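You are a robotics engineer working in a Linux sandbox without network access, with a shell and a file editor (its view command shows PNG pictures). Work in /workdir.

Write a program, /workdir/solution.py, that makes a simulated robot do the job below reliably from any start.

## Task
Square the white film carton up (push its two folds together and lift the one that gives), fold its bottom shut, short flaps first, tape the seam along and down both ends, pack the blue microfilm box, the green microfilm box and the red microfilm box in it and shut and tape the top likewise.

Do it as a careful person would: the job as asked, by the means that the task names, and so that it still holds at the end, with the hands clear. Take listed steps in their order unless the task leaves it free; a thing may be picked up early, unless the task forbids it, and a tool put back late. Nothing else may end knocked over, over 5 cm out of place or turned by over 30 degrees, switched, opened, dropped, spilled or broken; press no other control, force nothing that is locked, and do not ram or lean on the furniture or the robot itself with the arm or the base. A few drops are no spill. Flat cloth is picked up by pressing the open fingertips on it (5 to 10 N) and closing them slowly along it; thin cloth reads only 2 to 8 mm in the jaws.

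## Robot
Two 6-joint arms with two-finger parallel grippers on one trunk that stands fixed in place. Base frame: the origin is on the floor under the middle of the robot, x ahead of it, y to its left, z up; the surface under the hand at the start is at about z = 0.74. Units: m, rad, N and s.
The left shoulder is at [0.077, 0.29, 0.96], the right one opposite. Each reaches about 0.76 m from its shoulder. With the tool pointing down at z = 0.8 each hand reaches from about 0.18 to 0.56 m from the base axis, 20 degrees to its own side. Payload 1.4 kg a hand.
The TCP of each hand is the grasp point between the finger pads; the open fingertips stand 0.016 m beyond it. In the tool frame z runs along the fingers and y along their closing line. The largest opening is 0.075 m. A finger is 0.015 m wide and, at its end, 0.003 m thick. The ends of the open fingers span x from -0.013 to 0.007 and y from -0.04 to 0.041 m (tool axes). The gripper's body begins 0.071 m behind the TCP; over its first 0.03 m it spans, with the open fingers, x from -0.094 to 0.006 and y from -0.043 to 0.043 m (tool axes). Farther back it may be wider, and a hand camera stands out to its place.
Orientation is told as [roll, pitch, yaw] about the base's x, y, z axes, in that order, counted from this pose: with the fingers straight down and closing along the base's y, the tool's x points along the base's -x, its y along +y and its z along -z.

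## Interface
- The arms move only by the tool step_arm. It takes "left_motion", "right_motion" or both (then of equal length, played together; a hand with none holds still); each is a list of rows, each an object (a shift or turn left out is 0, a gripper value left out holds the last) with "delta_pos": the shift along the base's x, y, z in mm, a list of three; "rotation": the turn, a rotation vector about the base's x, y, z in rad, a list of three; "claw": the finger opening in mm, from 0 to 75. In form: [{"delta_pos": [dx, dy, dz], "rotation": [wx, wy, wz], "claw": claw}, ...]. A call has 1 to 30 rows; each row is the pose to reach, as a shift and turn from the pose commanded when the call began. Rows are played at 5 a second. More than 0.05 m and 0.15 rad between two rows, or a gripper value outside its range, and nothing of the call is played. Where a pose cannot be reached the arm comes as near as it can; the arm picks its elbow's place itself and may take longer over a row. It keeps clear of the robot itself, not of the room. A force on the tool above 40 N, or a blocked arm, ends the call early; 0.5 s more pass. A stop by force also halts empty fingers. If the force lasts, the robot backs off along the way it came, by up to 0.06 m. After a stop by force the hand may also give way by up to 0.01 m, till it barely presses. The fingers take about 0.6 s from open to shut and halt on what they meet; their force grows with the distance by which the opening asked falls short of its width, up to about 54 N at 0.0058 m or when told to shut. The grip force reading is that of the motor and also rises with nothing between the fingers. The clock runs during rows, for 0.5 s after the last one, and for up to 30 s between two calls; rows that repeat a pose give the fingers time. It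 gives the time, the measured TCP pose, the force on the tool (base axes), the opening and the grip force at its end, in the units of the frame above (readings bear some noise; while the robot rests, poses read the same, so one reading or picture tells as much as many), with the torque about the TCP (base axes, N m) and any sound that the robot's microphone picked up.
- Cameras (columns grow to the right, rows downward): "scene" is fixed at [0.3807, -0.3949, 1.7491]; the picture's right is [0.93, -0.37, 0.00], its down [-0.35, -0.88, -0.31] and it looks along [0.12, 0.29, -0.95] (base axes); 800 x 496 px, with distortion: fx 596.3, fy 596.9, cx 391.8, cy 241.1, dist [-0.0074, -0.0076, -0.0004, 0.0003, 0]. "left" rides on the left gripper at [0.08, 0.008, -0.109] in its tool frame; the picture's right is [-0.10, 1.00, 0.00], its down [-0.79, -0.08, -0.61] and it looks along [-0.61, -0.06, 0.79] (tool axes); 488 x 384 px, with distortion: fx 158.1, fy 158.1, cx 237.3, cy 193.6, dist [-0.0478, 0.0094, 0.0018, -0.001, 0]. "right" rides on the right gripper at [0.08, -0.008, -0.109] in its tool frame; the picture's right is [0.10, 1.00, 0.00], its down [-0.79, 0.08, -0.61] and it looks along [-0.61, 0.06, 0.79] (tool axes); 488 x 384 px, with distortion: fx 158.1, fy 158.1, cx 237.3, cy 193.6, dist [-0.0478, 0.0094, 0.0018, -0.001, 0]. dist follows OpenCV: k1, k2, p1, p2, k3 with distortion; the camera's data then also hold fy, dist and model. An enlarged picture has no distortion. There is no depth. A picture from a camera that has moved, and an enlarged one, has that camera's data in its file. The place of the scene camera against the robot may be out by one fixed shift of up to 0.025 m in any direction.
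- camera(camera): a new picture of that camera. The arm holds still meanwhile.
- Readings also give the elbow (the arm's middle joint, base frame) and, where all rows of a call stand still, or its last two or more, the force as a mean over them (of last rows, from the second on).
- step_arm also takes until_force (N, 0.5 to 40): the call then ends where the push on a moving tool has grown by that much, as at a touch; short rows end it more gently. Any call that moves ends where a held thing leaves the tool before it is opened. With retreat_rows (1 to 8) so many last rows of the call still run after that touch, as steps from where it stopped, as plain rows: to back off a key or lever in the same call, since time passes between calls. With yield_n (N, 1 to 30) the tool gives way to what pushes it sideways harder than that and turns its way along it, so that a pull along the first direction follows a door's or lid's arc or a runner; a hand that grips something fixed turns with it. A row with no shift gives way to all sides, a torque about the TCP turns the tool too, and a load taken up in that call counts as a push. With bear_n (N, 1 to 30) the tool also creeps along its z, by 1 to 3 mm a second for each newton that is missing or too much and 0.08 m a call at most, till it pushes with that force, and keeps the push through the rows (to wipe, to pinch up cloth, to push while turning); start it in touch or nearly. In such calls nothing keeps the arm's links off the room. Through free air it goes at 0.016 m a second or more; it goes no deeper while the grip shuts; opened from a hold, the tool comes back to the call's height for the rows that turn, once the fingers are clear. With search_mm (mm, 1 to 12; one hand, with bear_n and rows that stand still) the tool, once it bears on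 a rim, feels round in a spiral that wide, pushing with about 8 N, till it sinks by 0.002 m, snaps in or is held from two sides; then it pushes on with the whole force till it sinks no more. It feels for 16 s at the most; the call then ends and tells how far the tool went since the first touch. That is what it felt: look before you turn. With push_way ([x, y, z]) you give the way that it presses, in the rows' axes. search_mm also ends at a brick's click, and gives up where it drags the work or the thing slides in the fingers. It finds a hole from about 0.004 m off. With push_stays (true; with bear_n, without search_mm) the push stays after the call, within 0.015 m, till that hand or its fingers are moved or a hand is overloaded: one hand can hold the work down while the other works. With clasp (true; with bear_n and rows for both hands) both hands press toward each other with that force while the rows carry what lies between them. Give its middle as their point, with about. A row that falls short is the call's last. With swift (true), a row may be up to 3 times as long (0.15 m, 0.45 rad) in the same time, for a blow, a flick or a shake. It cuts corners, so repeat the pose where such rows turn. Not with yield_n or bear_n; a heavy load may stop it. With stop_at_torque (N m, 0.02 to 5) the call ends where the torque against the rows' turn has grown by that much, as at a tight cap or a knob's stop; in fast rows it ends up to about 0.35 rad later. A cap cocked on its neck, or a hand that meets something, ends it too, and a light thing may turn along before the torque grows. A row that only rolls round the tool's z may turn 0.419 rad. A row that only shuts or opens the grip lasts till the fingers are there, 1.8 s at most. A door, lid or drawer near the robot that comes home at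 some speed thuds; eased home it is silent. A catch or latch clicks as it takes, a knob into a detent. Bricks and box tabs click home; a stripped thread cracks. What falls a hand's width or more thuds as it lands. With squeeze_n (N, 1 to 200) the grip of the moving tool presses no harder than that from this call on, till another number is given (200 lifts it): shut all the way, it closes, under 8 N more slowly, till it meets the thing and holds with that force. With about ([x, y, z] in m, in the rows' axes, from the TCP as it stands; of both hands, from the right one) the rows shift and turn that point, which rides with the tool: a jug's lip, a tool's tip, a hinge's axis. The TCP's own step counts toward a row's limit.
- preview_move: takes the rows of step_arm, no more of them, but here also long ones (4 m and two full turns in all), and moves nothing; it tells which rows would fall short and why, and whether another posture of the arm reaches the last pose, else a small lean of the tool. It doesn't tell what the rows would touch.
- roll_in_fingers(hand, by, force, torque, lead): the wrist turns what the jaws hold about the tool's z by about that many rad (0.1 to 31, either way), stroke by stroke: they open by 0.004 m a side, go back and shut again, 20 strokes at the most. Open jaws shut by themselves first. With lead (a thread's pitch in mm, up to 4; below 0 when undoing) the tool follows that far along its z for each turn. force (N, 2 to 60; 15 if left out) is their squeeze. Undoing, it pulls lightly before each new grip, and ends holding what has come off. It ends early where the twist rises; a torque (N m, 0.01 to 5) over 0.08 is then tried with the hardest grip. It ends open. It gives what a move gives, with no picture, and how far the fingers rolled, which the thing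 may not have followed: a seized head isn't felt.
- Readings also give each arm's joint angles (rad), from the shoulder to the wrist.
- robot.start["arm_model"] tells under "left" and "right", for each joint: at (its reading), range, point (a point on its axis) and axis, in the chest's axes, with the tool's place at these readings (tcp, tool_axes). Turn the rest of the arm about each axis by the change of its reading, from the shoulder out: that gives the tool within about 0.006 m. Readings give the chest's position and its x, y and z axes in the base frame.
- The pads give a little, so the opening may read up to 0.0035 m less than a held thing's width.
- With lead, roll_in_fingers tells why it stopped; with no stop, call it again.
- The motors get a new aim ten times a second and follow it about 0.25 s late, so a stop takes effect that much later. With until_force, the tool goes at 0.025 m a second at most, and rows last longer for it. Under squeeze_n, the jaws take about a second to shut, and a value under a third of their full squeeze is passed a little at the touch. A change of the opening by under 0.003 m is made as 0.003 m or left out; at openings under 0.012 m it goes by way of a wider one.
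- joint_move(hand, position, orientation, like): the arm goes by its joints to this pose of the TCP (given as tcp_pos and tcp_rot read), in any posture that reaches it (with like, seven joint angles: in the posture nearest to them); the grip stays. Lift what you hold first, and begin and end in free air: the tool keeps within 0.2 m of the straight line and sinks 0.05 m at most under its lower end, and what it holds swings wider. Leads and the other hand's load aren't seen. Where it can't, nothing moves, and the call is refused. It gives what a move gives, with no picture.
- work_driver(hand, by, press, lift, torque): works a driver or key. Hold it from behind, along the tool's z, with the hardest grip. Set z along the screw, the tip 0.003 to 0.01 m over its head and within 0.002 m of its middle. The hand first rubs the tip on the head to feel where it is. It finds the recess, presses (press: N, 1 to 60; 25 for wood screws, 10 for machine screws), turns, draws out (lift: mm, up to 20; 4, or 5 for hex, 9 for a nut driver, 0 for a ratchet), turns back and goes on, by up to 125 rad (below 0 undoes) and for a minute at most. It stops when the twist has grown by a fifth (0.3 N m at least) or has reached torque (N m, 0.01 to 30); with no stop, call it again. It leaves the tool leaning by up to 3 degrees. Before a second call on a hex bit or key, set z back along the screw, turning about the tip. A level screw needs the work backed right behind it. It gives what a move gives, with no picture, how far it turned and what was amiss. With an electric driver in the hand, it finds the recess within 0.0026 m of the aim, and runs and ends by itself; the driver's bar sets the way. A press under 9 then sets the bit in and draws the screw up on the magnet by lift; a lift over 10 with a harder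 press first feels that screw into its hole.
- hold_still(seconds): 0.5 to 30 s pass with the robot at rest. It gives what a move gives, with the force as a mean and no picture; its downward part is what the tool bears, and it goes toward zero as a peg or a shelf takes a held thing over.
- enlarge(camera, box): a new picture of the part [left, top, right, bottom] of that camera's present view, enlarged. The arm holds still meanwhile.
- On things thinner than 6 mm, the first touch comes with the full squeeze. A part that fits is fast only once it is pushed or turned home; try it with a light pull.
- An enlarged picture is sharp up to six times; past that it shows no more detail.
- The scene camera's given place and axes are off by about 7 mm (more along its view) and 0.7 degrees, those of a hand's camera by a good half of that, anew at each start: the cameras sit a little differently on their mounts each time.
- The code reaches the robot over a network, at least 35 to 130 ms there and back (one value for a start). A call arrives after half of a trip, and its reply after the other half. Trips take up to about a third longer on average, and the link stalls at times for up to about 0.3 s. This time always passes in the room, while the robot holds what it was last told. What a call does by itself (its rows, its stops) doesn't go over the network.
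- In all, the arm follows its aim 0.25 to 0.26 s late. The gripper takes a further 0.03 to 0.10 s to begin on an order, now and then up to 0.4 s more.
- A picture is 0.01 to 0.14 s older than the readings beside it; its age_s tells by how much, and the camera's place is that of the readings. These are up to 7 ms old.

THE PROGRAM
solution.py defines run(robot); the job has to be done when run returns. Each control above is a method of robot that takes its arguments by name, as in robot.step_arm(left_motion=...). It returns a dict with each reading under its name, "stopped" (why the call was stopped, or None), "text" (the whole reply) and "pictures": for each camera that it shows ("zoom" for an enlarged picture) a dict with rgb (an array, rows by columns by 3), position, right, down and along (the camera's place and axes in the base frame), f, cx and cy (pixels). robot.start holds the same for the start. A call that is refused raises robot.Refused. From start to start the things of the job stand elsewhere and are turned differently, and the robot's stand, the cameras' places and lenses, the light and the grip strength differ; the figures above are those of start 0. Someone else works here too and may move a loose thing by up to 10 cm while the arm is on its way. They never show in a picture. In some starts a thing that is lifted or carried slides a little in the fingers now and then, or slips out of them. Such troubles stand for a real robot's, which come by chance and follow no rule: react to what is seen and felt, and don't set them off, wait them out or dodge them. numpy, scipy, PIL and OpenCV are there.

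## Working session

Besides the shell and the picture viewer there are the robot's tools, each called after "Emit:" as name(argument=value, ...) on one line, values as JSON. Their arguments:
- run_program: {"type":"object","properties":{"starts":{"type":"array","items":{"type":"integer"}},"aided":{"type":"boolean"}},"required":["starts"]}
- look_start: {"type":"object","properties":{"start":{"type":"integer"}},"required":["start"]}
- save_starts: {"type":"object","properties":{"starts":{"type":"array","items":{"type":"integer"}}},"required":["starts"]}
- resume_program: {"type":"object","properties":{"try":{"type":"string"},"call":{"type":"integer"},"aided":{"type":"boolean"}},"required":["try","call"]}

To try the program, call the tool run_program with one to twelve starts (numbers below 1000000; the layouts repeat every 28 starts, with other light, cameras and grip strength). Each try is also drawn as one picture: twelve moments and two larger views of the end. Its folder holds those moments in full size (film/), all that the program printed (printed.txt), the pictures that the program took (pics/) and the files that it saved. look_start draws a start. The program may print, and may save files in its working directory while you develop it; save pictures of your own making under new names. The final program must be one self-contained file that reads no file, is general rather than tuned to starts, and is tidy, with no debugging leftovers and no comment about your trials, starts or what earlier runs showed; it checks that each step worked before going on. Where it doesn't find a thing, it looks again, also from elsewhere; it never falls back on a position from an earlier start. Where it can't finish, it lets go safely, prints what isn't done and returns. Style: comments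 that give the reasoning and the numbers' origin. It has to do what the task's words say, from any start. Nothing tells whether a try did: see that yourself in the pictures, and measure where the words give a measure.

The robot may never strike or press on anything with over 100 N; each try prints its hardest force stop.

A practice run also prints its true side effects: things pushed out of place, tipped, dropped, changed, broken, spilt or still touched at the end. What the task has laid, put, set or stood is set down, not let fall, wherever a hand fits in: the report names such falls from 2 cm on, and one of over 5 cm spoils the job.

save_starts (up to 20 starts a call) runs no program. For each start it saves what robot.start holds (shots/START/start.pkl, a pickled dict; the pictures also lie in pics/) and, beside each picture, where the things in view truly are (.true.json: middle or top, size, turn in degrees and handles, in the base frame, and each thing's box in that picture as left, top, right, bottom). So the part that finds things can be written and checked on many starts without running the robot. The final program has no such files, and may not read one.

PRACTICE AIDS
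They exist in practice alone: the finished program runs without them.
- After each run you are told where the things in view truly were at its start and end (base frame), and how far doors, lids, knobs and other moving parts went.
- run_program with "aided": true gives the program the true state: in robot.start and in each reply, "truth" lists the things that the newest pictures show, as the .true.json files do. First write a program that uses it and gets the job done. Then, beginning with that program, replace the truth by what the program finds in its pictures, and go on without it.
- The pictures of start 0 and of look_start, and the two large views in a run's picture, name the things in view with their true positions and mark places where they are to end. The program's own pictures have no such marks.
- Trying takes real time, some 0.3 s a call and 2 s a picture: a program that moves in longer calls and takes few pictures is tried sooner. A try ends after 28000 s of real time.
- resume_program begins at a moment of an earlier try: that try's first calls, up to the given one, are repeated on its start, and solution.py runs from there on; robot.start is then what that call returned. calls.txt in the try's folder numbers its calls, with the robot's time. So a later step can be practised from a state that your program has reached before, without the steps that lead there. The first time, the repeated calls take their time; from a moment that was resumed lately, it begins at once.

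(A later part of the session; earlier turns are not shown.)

```bash
cd /workdir && cat p/50_carry.py p/55_tape.py
```

```text
# ---------------------------------------------------------------- taking and setting down

HOVER = 0.065                              # from here the hand's camera shows the whole thing between the fingers
# Grips in the order of preference. Far things are only reached with a leaning or tilted hand.
GUN_GRIPS = [gun_grip(flip, x, lean, side + tilt) for x in (-0.07, -0.055, -0.1, -0.125)
             for tilt in (0, 10, -10, 20, -20, 30, -30) for lean in (0, 15, -15, 30, -30, 45)
             for flip in (-1, 1) for side in (0, 180)]
GUN_GRIPS = [grip for grip in GUN_GRIPS
             if Room({"head": HEAD}).gaps(moved_balls(grip, gripper_balls(JAWS_OPEN)))[0] > 0.003]
# On the roller and the 14 mm wide arm that bears it, which points 60 degrees to one side of the handle's line.
NOSE_GRIPS = [flat_pose(*ROLLER[:2], rad(heading)) @ pose(-HANDLE_Y * EY) @ gun_grip(flip, 0, -lean, side + tilt)
              for heading in (-60, -40, -80, -20) for tilt in (0, 15, -15, 30, -30) for lean in (20, 40, 0, 55)
              for flip in (1, -1) for side in (0, 180)]
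TAPING_GRIP = gun_grip(1, -0.05)           # near the roll, so that the roller's lever on the wrist is short
TURNING_GRIP = -0.125                      # so near the handle's end that this swings through between the fingers
TURNING_PLACE = flat_pose(0.55, -0.49, rad(155), TABLE + GUN_HALF[2])      # of that grip; the best for the arm's joints
# For packing, the hand is straight and set toward the camera's side, which must pass outside the near flap.
PACKING_GRIPS = [box_grip(flip, 0.018 * flip, 0, tilt) for tilt in (0, 12, -12) for flip in (1, -1)]
BOX_GRIPS = [box_grip(flip, x, lean, tilt, 0.02) for tilt in (0, 10, -10, 20, -20, 30, -30, 40, -40)
             for lean in (0, 20, -20, 40, -40, 60, -60) for x in (0, -0.022, 0.022) for flip in (1, -1)]


def settled(grip):
    """Jaws that shut askew on a light thing roll it square to them, about its length."""
    return pose(grip[:3, 3], rot(EX, -math.atan(grip[2, 1] / grip[1, 1])) @ grip[:3, :3])


class Carrier(Eyes):
    """Takes loose things and sets them down."""

    def __init__(self, robot):
        super().__init__(robot)
        self.held = {}                     # hand: name, grip and where the thing was taken from
        self.home = {}                     # where each thing was first taken from

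    def fits(self, name, T, grip, room, least):
        """Whether the open hand can come down to this grip on the thing at T, and lift it."""
        poses = [T @ grip, backed(T @ grip, HOVER), raised(T @ grip, 0.035)]
        return self.clearance(KINDS[name].hand, poses, gripper_balls(JAWS_OPEN), room, 0.08) > least

    def first_fit(self, name, T, grips):
        room = self.room([name])
        return next((grip for grip in grips if self.fits(name, T, grip, room, KINDS[name].gaps[-1])), None)

    def grip(self, name, choose, thinner=0.006):
        """Grip a thing as choose(pose) says; it may read so much thinner in the jaws than is usual. The hand's
        camera has the last word on where it is, as it may have been moved while the arm was on its way."""
        kind = KINDS[name]
        hand, unseen = kind.hand, None
        for _ in range(6):
            if name not in self.loose:
                self.find(name)
            before = self.loose[name]
            grip = choose(before)
            if grip is None:
                del self.loose[name]       # so that it is looked for afresh
                raise Failed("no grip reaches the " + kind.title)
            self.travel(hand, backed(before @ grip, HOVER), JAWS_OPEN, margin=0.02)
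            seen = self.spot(name, hand, before)
            log("    take", name, xy_yaw(before), seen is not None and xy_yaw(seen))  #D
            if seen is None and (unseen is None or apart(unseen, before)[0] > 0.008):
                unseen = self.loose.pop(name)
                continue
            if seen is None:                   # it has been found at this place twice, so that will do
                seen = before
            shift, turn = apart(before, seen)
            if shift > 0.035 or turn > rad(20):
                self.loose[name] = between(before, seen, 0.8)      # from so far off, the picture overstates it
                continue
            T = self.loose[name] = between(before, seen, 0.9 if name == "gun" else 0.6)
            if not all(self.arm[hand].ik(P) is not None for P in (T @ grip, raised(T @ grip, 0.034))):
                continue
            self.move(hand, [backed(T @ grip, HOVER - 0.015), T @ grip], step=0.012, turn=0.06, rest=1)
            self.jaws(hand, 0.0, squeeze_n=kind.squeeze)
            self.wait(0.5)
            log("    width", self.width(hand))  #D
            if not -thinner < self.width(hand) - kind.width < 0.016:
                self.jaws(hand, JAWS_OPEN)
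                self.move(hand, backed(T @ grip, HOVER), step=0.02)
                if unseen is not None:     # the fingers may have pushed it, and from here it doesn't show
                    self.find(name)
                continue
            self.held[hand] = name, settled(grip), self.loose.pop(name)
            self.home.setdefault(name, T)
            self.carry(hand, settled(grip), kind.balls, kind.weight, kind.middle)
            return
        raise Failed("the %s could not be gripped" % kind.title)

    def lift(self, hand):
        self.move(hand, self.pushing(hand, raised(self.aim[hand], 0.03)), step=0.01, rest=2)
        self.check_grip(hand)

    def take(self, name, choose):
        self.grip(name, choose)
        self.lift(KINDS[name].hand)

    def check_grip(self, hand):
        kind = KINDS[self.held[hand][0]]
        if self.width(hand) < kind.width - 0.008:
            raise Slipped("the %s has slipped out of the fingers" % kind.title)

    def lower(self, hand, T):
        """Bring the hand down to 3 mm below T, so that what it holds rests before the jaws open. That lands
        sooner if it has slid in the fingers; 12 N is more than the joints' friction shows."""
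        for height in (0.015, 0.009, 0.003, -0.003):
            self.move(hand, self.pushing(hand, raised(T, height)), step=0.008, rest=1)
            if self.reply[hand + "_ft_force"][2] > 12:
                return raised(T, height + 0.003)
        return T

    def set_down(self, hand, T):
        """Stand what the hand holds at T, and see that it stays there."""
        name, grip, _ = self.held[hand]
        self.travel(hand, raised(T @ grip, 0.03), margin=0.02, step=0.03)
        self.check_grip(hand)
        landed = self.lower(hand, T @ grip)
        log("    landed", (landed - T @ grip)[2, 3], self.reply[hand + "_ft_force"])  #D
        self.release(hand)
        self.move(hand, landed, JAWS_OPEN, rest=3)
        self.loose[name] = T
        self.move(hand, backed(T @ grip, HOVER), step=0.02)
        seen = self.spot(name, hand, T)
        log("    set", name, xy_yaw(T), seen is not None and xy_yaw(seen))  #D
        if seen is None or apart(seen, T)[0] > 0.025 or apart(seen, T)[1] > rad(15):
            self.find(name)

    def release(self, hand):
        del self.held[hand]
        self.carry(hand)

    def shift(self, name, grips, choices):
        """Move a thing to a place from the first of these lists that a grip can bring it to."""
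        chosen = []

        def choose(T):
            chosen[:] = self.plan_shift(name, T, grips, choices)[1:]
            return chosen[0] if chosen else None

        self.take(name, choose)
        self.set_down(KINDS[name].hand, chosen[1])

    def plan_shift(self, name, T, grips, choices):
        """The least gap that the hand keeps, a grip and a place; nothing if no grip serves."""
        room = self.room([name])
        for least in KINDS[name].gaps:
            fitting = [grip for grip in grips if self.fits(name, T, grip, room, least)]
            for grip, place in ((grip, place) for places in choices for grip in fitting for place in places):
                if self.fits(name, place, settled(grip), room, least):
                    return least, grip, place
        return ()

    def free(self, name, places, gap):
        """Those of the places at which the thing keeps this gap to all others."""
        room = self.room([name, "table", "stand"])
        return [T for T in places if room.gaps(moved_balls(T, KINDS[name].balls)).min() > gap]

    def bring_gun(self, *choices):
        """Lay the gun at a place from the first of these lists that can be reached. After a fall it may lie
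        any way round, and the wrist can't turn it right round at once; then it is laid down in between."""
        for _ in range(7):
            if "gun" not in self.loose:
                self.find("gun")
            T = self.loose["gun"]
            side = UPSIDE_DOWN if T[2, 2] < 0 else np.eye(4)
            goals = [[TURNING_PLACE @ side @ pose([-TURNING_GRIP, -HANDLE_Y, 0])]] if T[2, 2] < 0 else list(choices)
            there = any(close_to(T, goal, 0.018, 8) for places in goals for goal in places)
            if not there and self.first_fit("gun", T, GUN_GRIPS) is None:
                self.pull_gun()
            elif not there:
                stops = [flat_pose(0.46, -0.53, yaw_of(goals[0][0]) + rad(turn), T[2, 3]) @ side
                         for turn in (0, 40, -40, 80, -80, 120, -120, 160, -160)]
                self.shift("gun", GUN_GRIPS, goals + [[S] for S in self.free("gun", stops, 0.015)
                                                      if not close_to(S, T, 0.03, 20)])
            elif T[2, 2] > 0:
                return
            else:
                self.turn_gun_over()
        raise Failed("the tape gun does not stay where it is laid")

    def pull_gun(self):
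        """With its handle out of reach, draw the gun 0.12 m toward the shoulder by its nose."""
        self.grip("gun", lambda T: self.first_fit("gun", T, NOSE_GRIPS), thinner=0.012)
        self.release("right")                  # the table goes on bearing it
        T = self.aim["right"]
        nearer = unit((self.arm["right"].point[0] - T[:3, 3]) * [1, 1, 0])
        self.move("right", self.pushing("right", moved(T, 0.12 * nearer), EZ), step=0.01, rest=2)
        self.view(); self.view("right")  #D
        self.leave_gun()

    def leave_gun(self):
        self.jaws("right", JAWS_OPEN)
        self.move("right", backed(self.aim["right"], HOVER), step=0.02)
        self.find("gun")

    def turn_gun_over(self):
        """Raise the handle till the gun hangs from it, swing the roller past the vertical, and lay the gun
        down on its other side. All the while it pivots between the pads."""
        tilt = 180 * (self.loose["gun"][2, 2] < 0)
        self.take("gun", lambda T: gun_grip(1, TURNING_GRIP, -22, tilt))
        _, grip, T = self.held["right"]
        plane = flat_pose(*app(T, (TURNING_GRIP, HANDLE_Y, 0))[:2], yaw_of(T), T[2, 3])
        length = GUN_HALF[0] - TURNING_GRIP

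        def tool(along, up, lean):
            return backed(plane @ pose([along, 0, up], rot(EY, -rad(lean)) @ axes(-EZ, EX)), -0.008)

        self.carry("right")
        # Held with 15 N it hangs within 10 degrees of the vertical; the full grip bears it 35 degrees out.
        self.move("right", tool(0, length, -40), 0.0, step=0.012, rest=3, squeeze_n=15)
        self.view(); self.view("right")  #D
        self.jaws("right", 0.0, squeeze_n=200)
        self.move("right", tool(0, length, -75), turn=0.05, rest=2)
        self.view(); self.view("right")  #D
        self.check_grip("right")
        way = [tool(0.8 * length * (math.sin(a) - math.sin(rad(25))),
                    length * math.cos(a) - GUN_HALF[2] * (1 - math.sin(a)), np.interp(a, rad([25, 90]), [-75, -15]))
               for a in rad(np.linspace(25, 90, 8))]
        self.move("right", way, step=0.01, turn=0.05, rest=2)
        self.release("right")
        self.leave_gun()


# ---------------------------------------------------------------- taping

ROLLER_FORCE = 6                           # N; the tape takes from about 3 N on
# The tape is heard to come off the roll once every 20 mm: that makes 3 times for a tail and 12 for the seam.
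TAIL, SEAM = 3, 12


class Taper:
    """Leads the gun's roller over the shut carton. Points are y, z and the gun's lean, in the frame of the
    carton's top; `out` is the normal of a face. At the end of its long lever the roller is up to 10 mm
    from where it is read, so the faces are felt for, and the way along them is counted by ear."""

    def __init__(self, hands, top):
        self.hands, self.top = hands, top
        self.offset = 0.004 * EX           # where the roller is read, less where it truly is; it sags toward the robot
        self.rips = 0
        self.seat, self.slip = self.hub(), np.zeros(3)         # the gun is gripped, but not yet lifted

    def hub(self):
        return spot_hub(self.hands.view("right"), self.hands.at("right") @ inv(TAPING_GRIP))

    def watch(self, most=0.04):
        """Follow the gun as it slips in the fingers; True if it has since the last look. It slides along its
        handle, or it pivots between the pads, which moves the roller 2.3 times as far as the hub."""
        slip = (self.hub() - self.seat) * (1, 0, 2.3)
        log("    slip", (1e3 * slip).round(), dev_hub(self))  #D
        if np.linalg.norm(slip) > most:
            raise Slipped("the tape gun has slipped too far in the fingers")
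        if np.linalg.norm(slip - self.slip) < 0.005:
            return False
        self.slip = slip
        return True

    def roller(self):
        return app(inv(TAPING_GRIP), ROLLER + self.slip)

    def tool(self, point, shift=0.0):
        return self.top @ moved(gun_at(*point), self.offset + shift) @ pose(-self.slip) @ TAPING_GRIP

    def aim(self, point, out=EZ, lift=0.0, force=0.0):
        return self.hands.pushing("right", self.tool(point, out * lift), -force * self.top[:3, :3] @ out, self.roller())

    def height(self, point, out):
        """How far the roller stands off the face, as that is thought to lie."""
        return np.dot(out, app(inv(self.top) @ self.hands.at("right"), self.roller()) - self.offset - (0, *point[:2]))

    def lead(self, *aims):
        self.hands.move("right", list(aims), step=0.005, turn=0.05, rest=1)
        self.hands.check_grip("right")
        if "snap" in self.hands.heard and self.rips < TAIL:        # it had caught on the other seam's tail
            self.rips = 0
        self.rips += "rip" in self.hands.heard
        log("      roller", (1e3 * (app(inv(self.top) @ self.hands.at("right"), self.roller()) - self.offset)).round(), (1e3 * self.offset).round(), self.hands.heard, dev_roller(self) if self.hands.heard and self.rips % 3 == 0 else "")  #D

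    def feel(self, point, out, start=0.016):
        """Come down on a face till the roller stays behind its aim. In free air it trails by 4 mm at most."""
        self.watch()
        for lift in np.arange(start, -0.035, -0.005):
            self.lead(self.aim(point, out, lift))
            height = self.height(point, out)
            if height > lift + 0.007:
                self.offset += out * height
                log("    felt", dev_roller(self))  #D
                return
        raise Failed("the roller does not meet the carton")

    def press(self, point, out):
        """Roll on to a point. False if the roller has gone over an edge."""
        self.lead(self.aim(point, out, 0, ROLLER_FORCE))
        if self.height(point, out) < -0.006 and abs(point[0]) > 0.08 and point[1] > -0.025:
            return False
        self.offset += out * self.height(point, out)
        return True

    def lay(self, points, out, total):
        """Roll through the points, less than 20 mm apart, till the tape has been heard so often in all.
        Returns the point reached."""
        k = last = 0
        shifts = [0.012, -0.024, 0.034, -0.044]
        while k < len(points) and self.rips < total:
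            before = self.rips
            if not self.press(points[k], out):
                if k > 1 or not shifts:
                    break
                # It has slipped off backward, so it is set down again a little farther on.
                self.lead(self.aim(points[0], out, 0.012))
                self.offset += 0.007 * unit([0, *np.subtract(points[1], points[0])[:2]])
                self.lead(self.aim(points[0], out, 0.012), self.aim(points[0], out))
                k, shifts = -1, shifts[:-1]
            elif self.rips > before:
                last = k
            elif math.dist(points[k][:2], points[last][:2]) > 0.038:
                if not shifts:
                    break
                # The tape only takes within 13 mm of the seam. So go back and, unless a slip is to blame, try
                # to one side, then the other.
                self.lead(self.aim(points[k], out), self.aim(points[k], out, 0.012))
                if not self.watch():
                    self.offset[0] += shifts.pop(0)
                self.lead(self.aim(points[last], out, 0.012), self.aim(points[last], out))
                k = last - 1
            k += 1
        if self.rips < total:
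            raise Failed("the tape has not taken all along")
        return points[min(max(k, 1), len(points)) - 1]
```

```bash
cd /workdir && cat p/40_eyes.py
```

```text
# ---------------------------------------------------------------- finding things

LABEL = block(pose(EZ * BOX[2]), (0.042, 0.0135, 0))
HUB = drum(ROLL + 0.024 * EZ, 0.0365, 0)
GUN_PLATE = np.array([(0.146, -0.055, -0.027), (0.07, 0.02, -0.027), (-0.04, 0.02, -0.027), (-0.04, -0.036, -0.027)])
# For either side on which the gun may lie: its pose, and the shape and colours of what shows of its head.
GUN_SIDES = [(np.eye(4), drum(ROLL, ROLL_R, 0.024), ["orange", "red"]), (UPSIDE_DOWN, GUN_PLATE, ["white"])]
LEAFLET = {"sheet": (pose([-0.02, 0, 0.1325], rot(EY, rad(30))), (0.002, 0.21, 0.153)),
           "foot": (pose([0, 0, 0.001]), (0.0965, 0.21, 0.001))}
WORK_AREA = np.array([(x, y, TABLE + 0.03) for x in np.linspace(0.25, 0.65, 5) for y in np.linspace(-0.5, 0.35, 8)])
HAND_EYE, HAND_SIGHT = (0.08, 0, -0.109), (-0.61, 0, 0.79)     # a hand's camera in the tool frame
LEAFLET_PARTS = [block(*plate) for plate in LEAFLET.values()]


def carton_parts(carton):
    return [block(*plate) for plate in carton.plates().values()]


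def turned(x, y, z, count, period):
    return [flat_pose(x, y, period * k / count, z) for k in range(count)]


def spot_box(view, colour, near=None):
    """The pose of the upright box of this colour, or None. It has a white label on its top and on each
    large face. Glare can take the colour out of the top, so the labels count most. A box is the same
    turned round, so it is told as near to `near`."""
    def labels(T):
        facing = np.sign(np.dot(view.T[:3, 3] - T[:3, 3], T[:3, 1]))
        return [app(T, LABEL), block(T @ pose([0, facing * BOX[1], 0.008]), (0.041, 0, 0.026))]

    own, white = view.colour[colour], view.colour["white"]
    body = (1.5 * own - 0.5 * view.colour["table"] - 0.3 * white).astype(np.float32)
    outline = body, placed([block(np.eye(4), BOX)])
    _, numbers, stats, _ = cv2.connectedComponentsWithStats(white.astype(np.uint8), connectivity=4)
    best, found = 0.25, None
    low = view.T[2, 3] < TABLE + 2 * BOX[2] + 0.04      # such a camera shows the box's end and hardly its top
    for patch in patches(grown(grown(own, 4), -4), 40)[:12]:
        spots = [view.on_level(patch.mean(0), TABLE + height)[:2] for height in (BOX[2], 2 * BOX[2])]
        if not (0.1 < spots[0][0] < 0.9 and -0.3 < spots[0][1] < 0.8):      # farther right lies the red gun
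            continue
        guesses = [T for spot in spots[:1 if low else 2] for T in turned(*spot, TABLE + BOX[2], 6, np.pi)]
        guesses += [] if near is None else [near]
        # A label is white amid the colour, or a small patch of white beside it; carton and floor are large.
        hull, size = view.fill(patch), view.area(block(guesses[0], BOX))
        label = white & (hull | (stats[numbers, cv2.CC_STAT_AREA] < size) & grown(hull, int(size ** 0.5 / 2)))
        on_label = np.where(label, 1.5, -1.0).astype(np.float32) - body
        T = fit_pose(view, [outline] if low else [outline, (on_label, labels)], guesses, 4)
        top, whole = view.cover([app(T, LABEL)]), view.cover([block(T, BOX)])
        if grown(whole, 3)[patch[:, 1], patch[:, 0]].mean() < 0.7:
            continue
        if low:
            quality = own[whole].mean() - 0.5
        elif top.sum() > 50:
            quality = white[top].mean() - white[grown(top, 3) & ~grown(top, 1)].mean()
            quality *= min(1.0, own[whole].mean() / 0.15)
        else:
            continue
        if quality > best:
            best, found = quality, T
    if near is None:
        return found
    if found is not None:
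        return found @ flat_pose(0, 0, np.pi * (np.dot(found[:3, 0], near[:3, 0]) < 0))
    T = fit_pose(view, [outline], [near], 4)       # where it is expected, its colour alone is proof enough
    return T if close_to(T, near, 0.02, 15) and view.share(own, block(T, BOX)) > 0.45 else None


def spot_gun(view, others, near=None):
    """The pose of the tape gun, or None. Its red handle may stick out over the table's edge. At the end of
    that shows the roll with its red hub or, if the gun is upside down, a grey plate."""
    colour, hidden, grip = view.colour, view.cover(others), block(*HANDLE)
    handle = (colour["red"].astype(np.float32) - (colour["table"] | colour["white"] & ~view.open)) * ~hidden
    spots = [view.on_level(patch, TABLE + 0.04).mean(0)[:2] for patch in patches(grown(handle > 0, -1), 60)]
    spots = [p for p in spots if 0.05 < p[0] < 0.95 and -1.0 < p[1] < 0.5][:5]
    # A gun that is looked for must show as a whole. One that is known to be near may be seen from too close.
    (best, unseen), found = (0.45, 0.0) if near is None else (0.24, 0.4), None
    for side, head, colours in GUN_SIDES:
        guesses = [T @ side @ pose(-part) for p in spots for part in (ROLL, grip.mean(0))
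                   for T in turned(*p, TABLE + GUN_HALF[2], 16, 2 * np.pi)]
        votes = view.votes(colours, hidden)
        guesses.sort(key=lambda T: -view.total(votes, [app(T, head)]) - 2 * view.total(handle, [app(T, grip)]))
        if near is not None:
            guesses = [T for T in [near] + guesses if close_to(T, near, 0.2, 45) and T[2, 2] * side[2, 2] > 0]
        if not guesses:
            continue
        terms = [(votes, placed([app(side, head)])), (2 * handle, placed([app(side, grip)]))]
        T = fit_pose(view, terms, guesses[:12], 4) @ side
        shares = view.share(votes, app(T, head), unseen), view.share(handle, app(T, grip), unseen)
        log("      side", side[2, 2], np.round(shares, 2), xy_yaw(T))  #D
        if min(shares) > best and (near is None or close_to(T, near, 0.2, 45)):
            best, found = min(shares), T
    return found


def spot_hub(view, T):
    """How far the red hub amid the tape lies from where it would with the gun at T, in the gun's axes.
    Glare pales both, but leaves the hub less green than the table, and the tape more."""
    votes = np.where(view.greenness < -0.08, 1, -1).astype(np.float32)
    return climb(lambda shift: view.total(votes, [app(T, HUB + shift)]), np.zeros(3), [0.008] * 3, 6)[1]


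def sight_gaps(eye, points, balls):
    """By how much the line of sight from each point to the eye passes the nearest ball."""
    way = (eye - points) / np.linalg.norm(eye - points, axis=1, keepdims=True)
    d = balls[None, :, :3] - points[:, None]
    along = np.maximum((d * way[:, None]).sum(2, keepdims=True), 0)
    return (np.linalg.norm(d - along * way[:, None], axis=2) - balls[:, 3]).min(1)


class Eyes(Hands):
    """Where the things are, and the looking that keeps this up to date."""

    def __init__(self, robot):
        super().__init__(robot)
        self.eye = np.array(robot.start["pictures"]["scene"]["position"])
        # From each camera's given pose to its true one; for a hand's camera in the tool frame.
        self.fix = {camera: np.eye(4) for camera in ("scene", *HANDS)}
        self.tint = {}
        self.front = self.left_edge = 0.38     # till measured: what the table covers in any case
        self.calibrated = False
        self.carton = self.leaflet = None
        self.maybe = []                    # other shapes that the carton may have, until the next look
        self.loose = {}                    # poses of the gun and of the boxes, by colour, while on the table

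    def things(self):
        """Everything known to be on the table, as boxes."""
        things = {"%s %d" % (name, i): (T @ at, half) for name, T in self.loose.items()
                  for i, (at, half) in enumerate(KINDS[name].blocks)}
        if self.leaflet is not None:
            things.update({"leaflet " + name: (self.leaflet @ T, half) for name, (T, half) in LEAFLET.items()})
        if self.carton is not None:
            things.update({"carton " + name: plate for name, plate in self.carton.plates().items()})
        return things

    def obstacles(self):
        fixed = {"table": (pose([0.7, 0, TABLE - 0.05]), (0.54, 1, 0.05)),
                 "stand": (pose([0, 0, TABLE - 0.05]), (0.2, 0.7, 0.05)),
                 "shoulders": (pose([0, 0, 0.8]), (0.165, 0.7, 0.045)),      # as far as the robot keeps clear of them
                 "trunk": (pose([-0.1, 0, 1.0]), (0.1, 0.1, 0.8))}
        if not self.calibrated:            # nothing is well located yet: keep above the boxes' height and near
            fixed["unknown"] = (pose([0.7, 0, TABLE]), (0.54, 1, 2 * BOX[2] + 0.005))
            fixed["beyond"] = (pose([0.85, 0, TABLE]), (0.25, 1, 0.3))
        return {**fixed, **self.things()}

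    def arm_balls(self):
        return np.vstack([self.arm[h].balls(self.joints(h), self.shape(h)) for h in HANDS])

    def view(self, camera="scene"):
        picture = self.robot.camera(camera=camera)["pictures"][camera]
        fix = self.fix[camera] if camera == "scene" else self.at(camera) @ self.fix[camera] @ inv(self.read(camera))
        view = View(picture, fix, self.bare, self.tint.get(camera))
        self.tint[camera] = view.tint
        return view

    def spot(self, name, camera, near=None):
        """The pose of a loose thing in a new picture, or None."""
        try:
            view = self.view(camera)
        except Failed:                     # it shows too little of the table to tell the colours by
            return None
        if name == "gun":
            return spot_gun(view, [block(*box) for key, box in self.things().items() if not key.startswith(name)], near)
        return spot_box(view, name, near)

    def bare(self, view):
        on_table = (view.x > self.front + 0.02) & (view.x < 0.85) & (view.y < self.left_edge - 0.02) & (view.y > -0.74)
        loads = np.vstack([moved_balls(self.at(h), self.load[h]) for h in HANDS])
        return on_table & ~view.cover([block(*box) for box in self.things().values()]) & ~view.cover_balls(loads, 0.02)

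    def carton_votes(self, view):
        """Votes for card, leaving out the arms and the other things. The arms' white covers are wider than
        the balls that stand for them, so white near an arm doesn't count."""
        others = view.cover([block(*box) for name, box in self.things().items() if not name.startswith("carton")])
        arms = self.arm_balls()
        return view.votes(["white", "orange"], grown(others, 3) | view.cover_balls(arms, 0.008), grown(others, 12)
                          | view.cover_balls(arms[arms[:, 3] >= 0.04], 0.04) | view.cover_balls(arms, 0.018))

    def step_aside(self, points=WORK_AREA):
        """Swing each free arm to where it hides the fewest of the points from the scene camera."""
        for hand in [h for h in HANDS if h not in self.pressing]:
            def hiding(q):
                return (sight_gaps(self.eye, points, self.arm[hand].balls(q, self.shape(hand))) < 0.025).mean()

            places = [pose(self.arm[hand].point[0] * [1, 1, 0], rot(EZ, SIDE[hand] * rad(heading)))
                      @ pose([0.24, 0, 1.02], rot(EY, -rad(12)) @ DOWN) for heading in (45, 70, 100)]
            shares = [hiding(self.arm[hand].ik(T)) for T in places]
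            if hiding(self.joints(hand)) > min(shares) + 0.05:
                self.travel(hand, places[int(np.argmin(shares))])

    def postures(self, hand, empty, count=8):
        """Postures as unlike each other as can be, in which the scene camera sees the fingertips against
        a plain background, and the hand's camera looks down on as much of the carton's outline as it can."""
        plain = cv2.blur((empty.colour["table"] | empty.colour["white"] & empty.open).astype(np.float32), (41, 41))
        grid = np.array([(x, y, 0) for y in (-1, 0, 1) for x in (-1, 0, 1)])
        outline = app(self.carton.place @ pose(-WIDE * EY), grid * SHEET)
        arm, room, body, dice, found = self.arm[hand], self.room(), gripper_balls(0.0), np.random.default_rng(0), []
        for _ in range(4000):
            tip = dice.uniform([0.3, -0.15, 0.88], [0.56, 0.35, 1.0]) * [1, SIDE[hand], 1]
            heading, lean, roll = rad(dice.uniform([-120, 15, -180], [120, 85, 180]))
            T = tip_pose(tip, rot(EZ, heading) @ rot(EY, -lean) @ DOWN @ rot(EZ, roll))
            u, v = np.clip(empty.px(tip), 0, np.array(empty.shape[::-1]) - 1).astype(int)
            if plain[v, u] < 0.95 or abs(np.dot(unit(tip - self.eye), T[:3, 2])) > 0.77 or arm.slack(T) < 0.1:
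                continue
            balls = arm.balls(arm.ik(T), body)
            hiding = arm.balls(arm.ik(T), body[body[:, 2] < -0.04])
            if room.gaps(balls).min() > 0.025 and sight_gaps(self.eye, tip[None], hiding)[0] > 0.025:
                rays = outline - app(T, HAND_EYE)
                rays /= np.linalg.norm(rays, axis=1, keepdims=True)
                seen = (rays @ T[:3, :3] @ HAND_SIGHT > 0.64) & (rays[:, 2] < -0.45)
                found.append((seen.sum(), arm.ik(T)))
        found = [q for _, q in sorted(found, key=lambda item: -item[0])[:max(3 * count, len(found) // 3)]]
        chosen, levers = found[:1], [2, 1.5, 1.5, 1, 1, 0.7]       # joints near the shoulder count the most
        while 0 < len(chosen) < min(count, len(found)):
            chosen.append(max(found, key=lambda q: np.linalg.norm((q - chosen) * levers, axis=1).min()))
        return [arm.fk(q) for q in sorted(chosen, key=lambda q: q[5])]

    def calibrate(self):
        """The joints' zeros are out by up to some degrees, which puts the fingertips as much as 15 mm from
        where they are read, and the scene camera is out by up to 30 mm. So these are measured first."""
        self.step_aside()
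        self.read_table(self.view())
        empty = self.find_carton()
        sightings = Sightings(self.model, empty, self.carton.place)
        for hand in HANDS:
            self.withdraw(OTHER[hand])
            for T in self.postures(hand, empty):
                with suppress(Failed):         # a posture that can't be reached or shows nothing is left out
                    self.travel(hand, T, 0.0)
                    self.wait(0.5)
                    posture = hand, self.joints(hand), self.read(hand)
                    pixel = find_tips(self.view(), empty, self.read(hand))
                    if pixel is not None:
                        sightings.tips.append((posture, pixel))
                    sightings.add_outline(self.view(hand), posture)
        self.step_aside()
        self.check_carton()
        if len(sightings.tips) < 5:
            raise Failed("the scene camera does not show the fingertips")
        solution = sightings.solve()
        dev_calibration(self, sightings, solution)  #D
        if np.median(np.linalg.norm(sightings.misfits(solution)[1], axis=1)) > 3:
            raise Failed("the cameras do not agree on where the fingertips are")
        self.fix["scene"], _, zeros, mounts = sightings.unpack(solution)
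        for hand in HANDS:
            self.fix[hand] = mounts[hand]
            self.set_zeros(hand, zeros[hand])
        self.calibrated = True

    def read_table(self, view):
        """The table's edges, the flat carton and the leaflet: the near and the far one of two pale patches."""
        self.carton = self.leaflet = None
        outline = view.on_level(view.outline, TABLE)
        self.front, self.left_edge = min(outline[:, 0].min(), 0.38), max(outline[:, 1].max(), 0.38)
        votes = self.carton_votes(view)
        pale = [view.on_level(patch, TABLE)[:, :2] for patch in patches(grown(grown(votes > 0, 2), -7), 2500)]
        pale.sort(key=lambda patch: patch[:, 0].mean())
        if not pale:
            raise Failed("the carton is not in view")
        if len(pale) > 1:
            far = np.vstack(pale[1:])
            guesses = [flat_pose(far[:, 0].min() + 0.1, np.median(far[:, 1]) + dy, 0, TABLE) for dy in (-0.08, 0, 0.08)]
            near = view.cover([np.c_[pale[0], np.full(len(pale[0]), TABLE)]])
            self.leaflet = fit_pose(view, [(votes * ~grown(near, 10), placed(LEAFLET_PARTS))], guesses)
        # Flat, the carton reaches from its lower long wall to the right, so its middle lies WIDE to that side.
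        middle, (width, height), angle = cv2.minAreaRect(pale[0].astype(np.float32))
        yaw = wrap(rad(angle + 90 * (width > height)), np.pi)
        self.carton = Carton(flat_pose(*middle, yaw, TABLE) @ pose(EY * WIDE), square=FLAT)

    def fit_carton(self, view, shapes, wide=False):
        """Of these cartons, the one that fits the picture best when shifted and turned on the table."""
        votes = self.carton_votes(view)
        fitted = []
        for carton in shapes:
            parts = carton_parts(replace(carton, place=np.eye(4)))
            guesses = [carton.place @ flat_pose(0, 0, turn) for turn in ((0, -0.3, 0.3) if wide else (0,))]
            fitted.append(replace(carton, place=fit_pose(view, [(votes, placed(parts))], guesses)))
        best = max(fitted, key=lambda carton: view.total(votes, carton_parts(carton)))
        return best, view.match(votes, carton_parts(best))

    def find_carton(self, enough=0.3):
        """Take a clear look at the carton, in which at least this share of its outline must show."""
        shapes = [self.carton, *self.maybe]
        for points in (np.vstack(carton_parts(shapes[0])), WORK_AREA):
            self.step_aside(points)
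            view = self.view()
            carton, (borne_out, gainsaid) = self.fit_carton(view, shapes, True)
            log("    carton", xy_yaw(carton.place), carton.square, carton.standing, round(borne_out, 2), round(gainsaid, 2))  #D
            if borne_out > enough and gainsaid < 0.25:
                self.carton, self.maybe = carton, []
                return view
        raise Failed("the carton is not seen as it should be")

    def check_carton(self):
        """With the hands about to touch it, make sure that nobody has moved the carton meanwhile."""
        view = self.view()
        votes, fitted = self.carton_votes(view), self.fit_carton(view, [self.carton])[0]
        gain = view.total(votes, carton_parts(fitted)) - view.total(votes, carton_parts(self.carton))
        shift, turn = apart(fitted.place, self.carton.place)
        log("    check", round(shift, 3), round(turn, 3), round(gain))  #D
        if (shift > 0.012 or turn > rad(4)) and gain > 600:      # pixels: 0.17 m of outline, 10 mm out
            self.carton = fitted
            raise Failed("the carton has moved")

    def find(self, name):
        """Look for a loose thing with the scene camera, then from above with a hand's."""
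        hand = KINDS[name].hand
        self.loose.pop(name, None)
        self.step_aside()
        T = self.spot(name, "scene")
        for *place, heading in KINDS[name].lookouts:
            if T is None:
                with suppress(Failed):         # there may be no room at this lookout
                    R = rot(EZ, rad(heading)) @ rot(EY, -rad(15)) @ axes(-EZ, -SIDE[hand] * EY)
                    self.travel(hand, pose(place, R), JAWS_OPEN)
                    T = self.spot(name, hand)
        if T is None:
            raise Failed("the %s is not to be seen" % KINDS[name].title)
        self.loose[name] = T

    def check_boxes(self, view):
        """Follow boxes that have been moved: those where the table now shows in their place."""
        for colour in COLOURS:
            if colour in self.loose:
                inside = grown(view.cover([block(self.loose[colour], BOX)]), -3)
                if (view.colour["table"] & inside).sum() > 0.3 * inside.sum():
                    self.find(colour)
```

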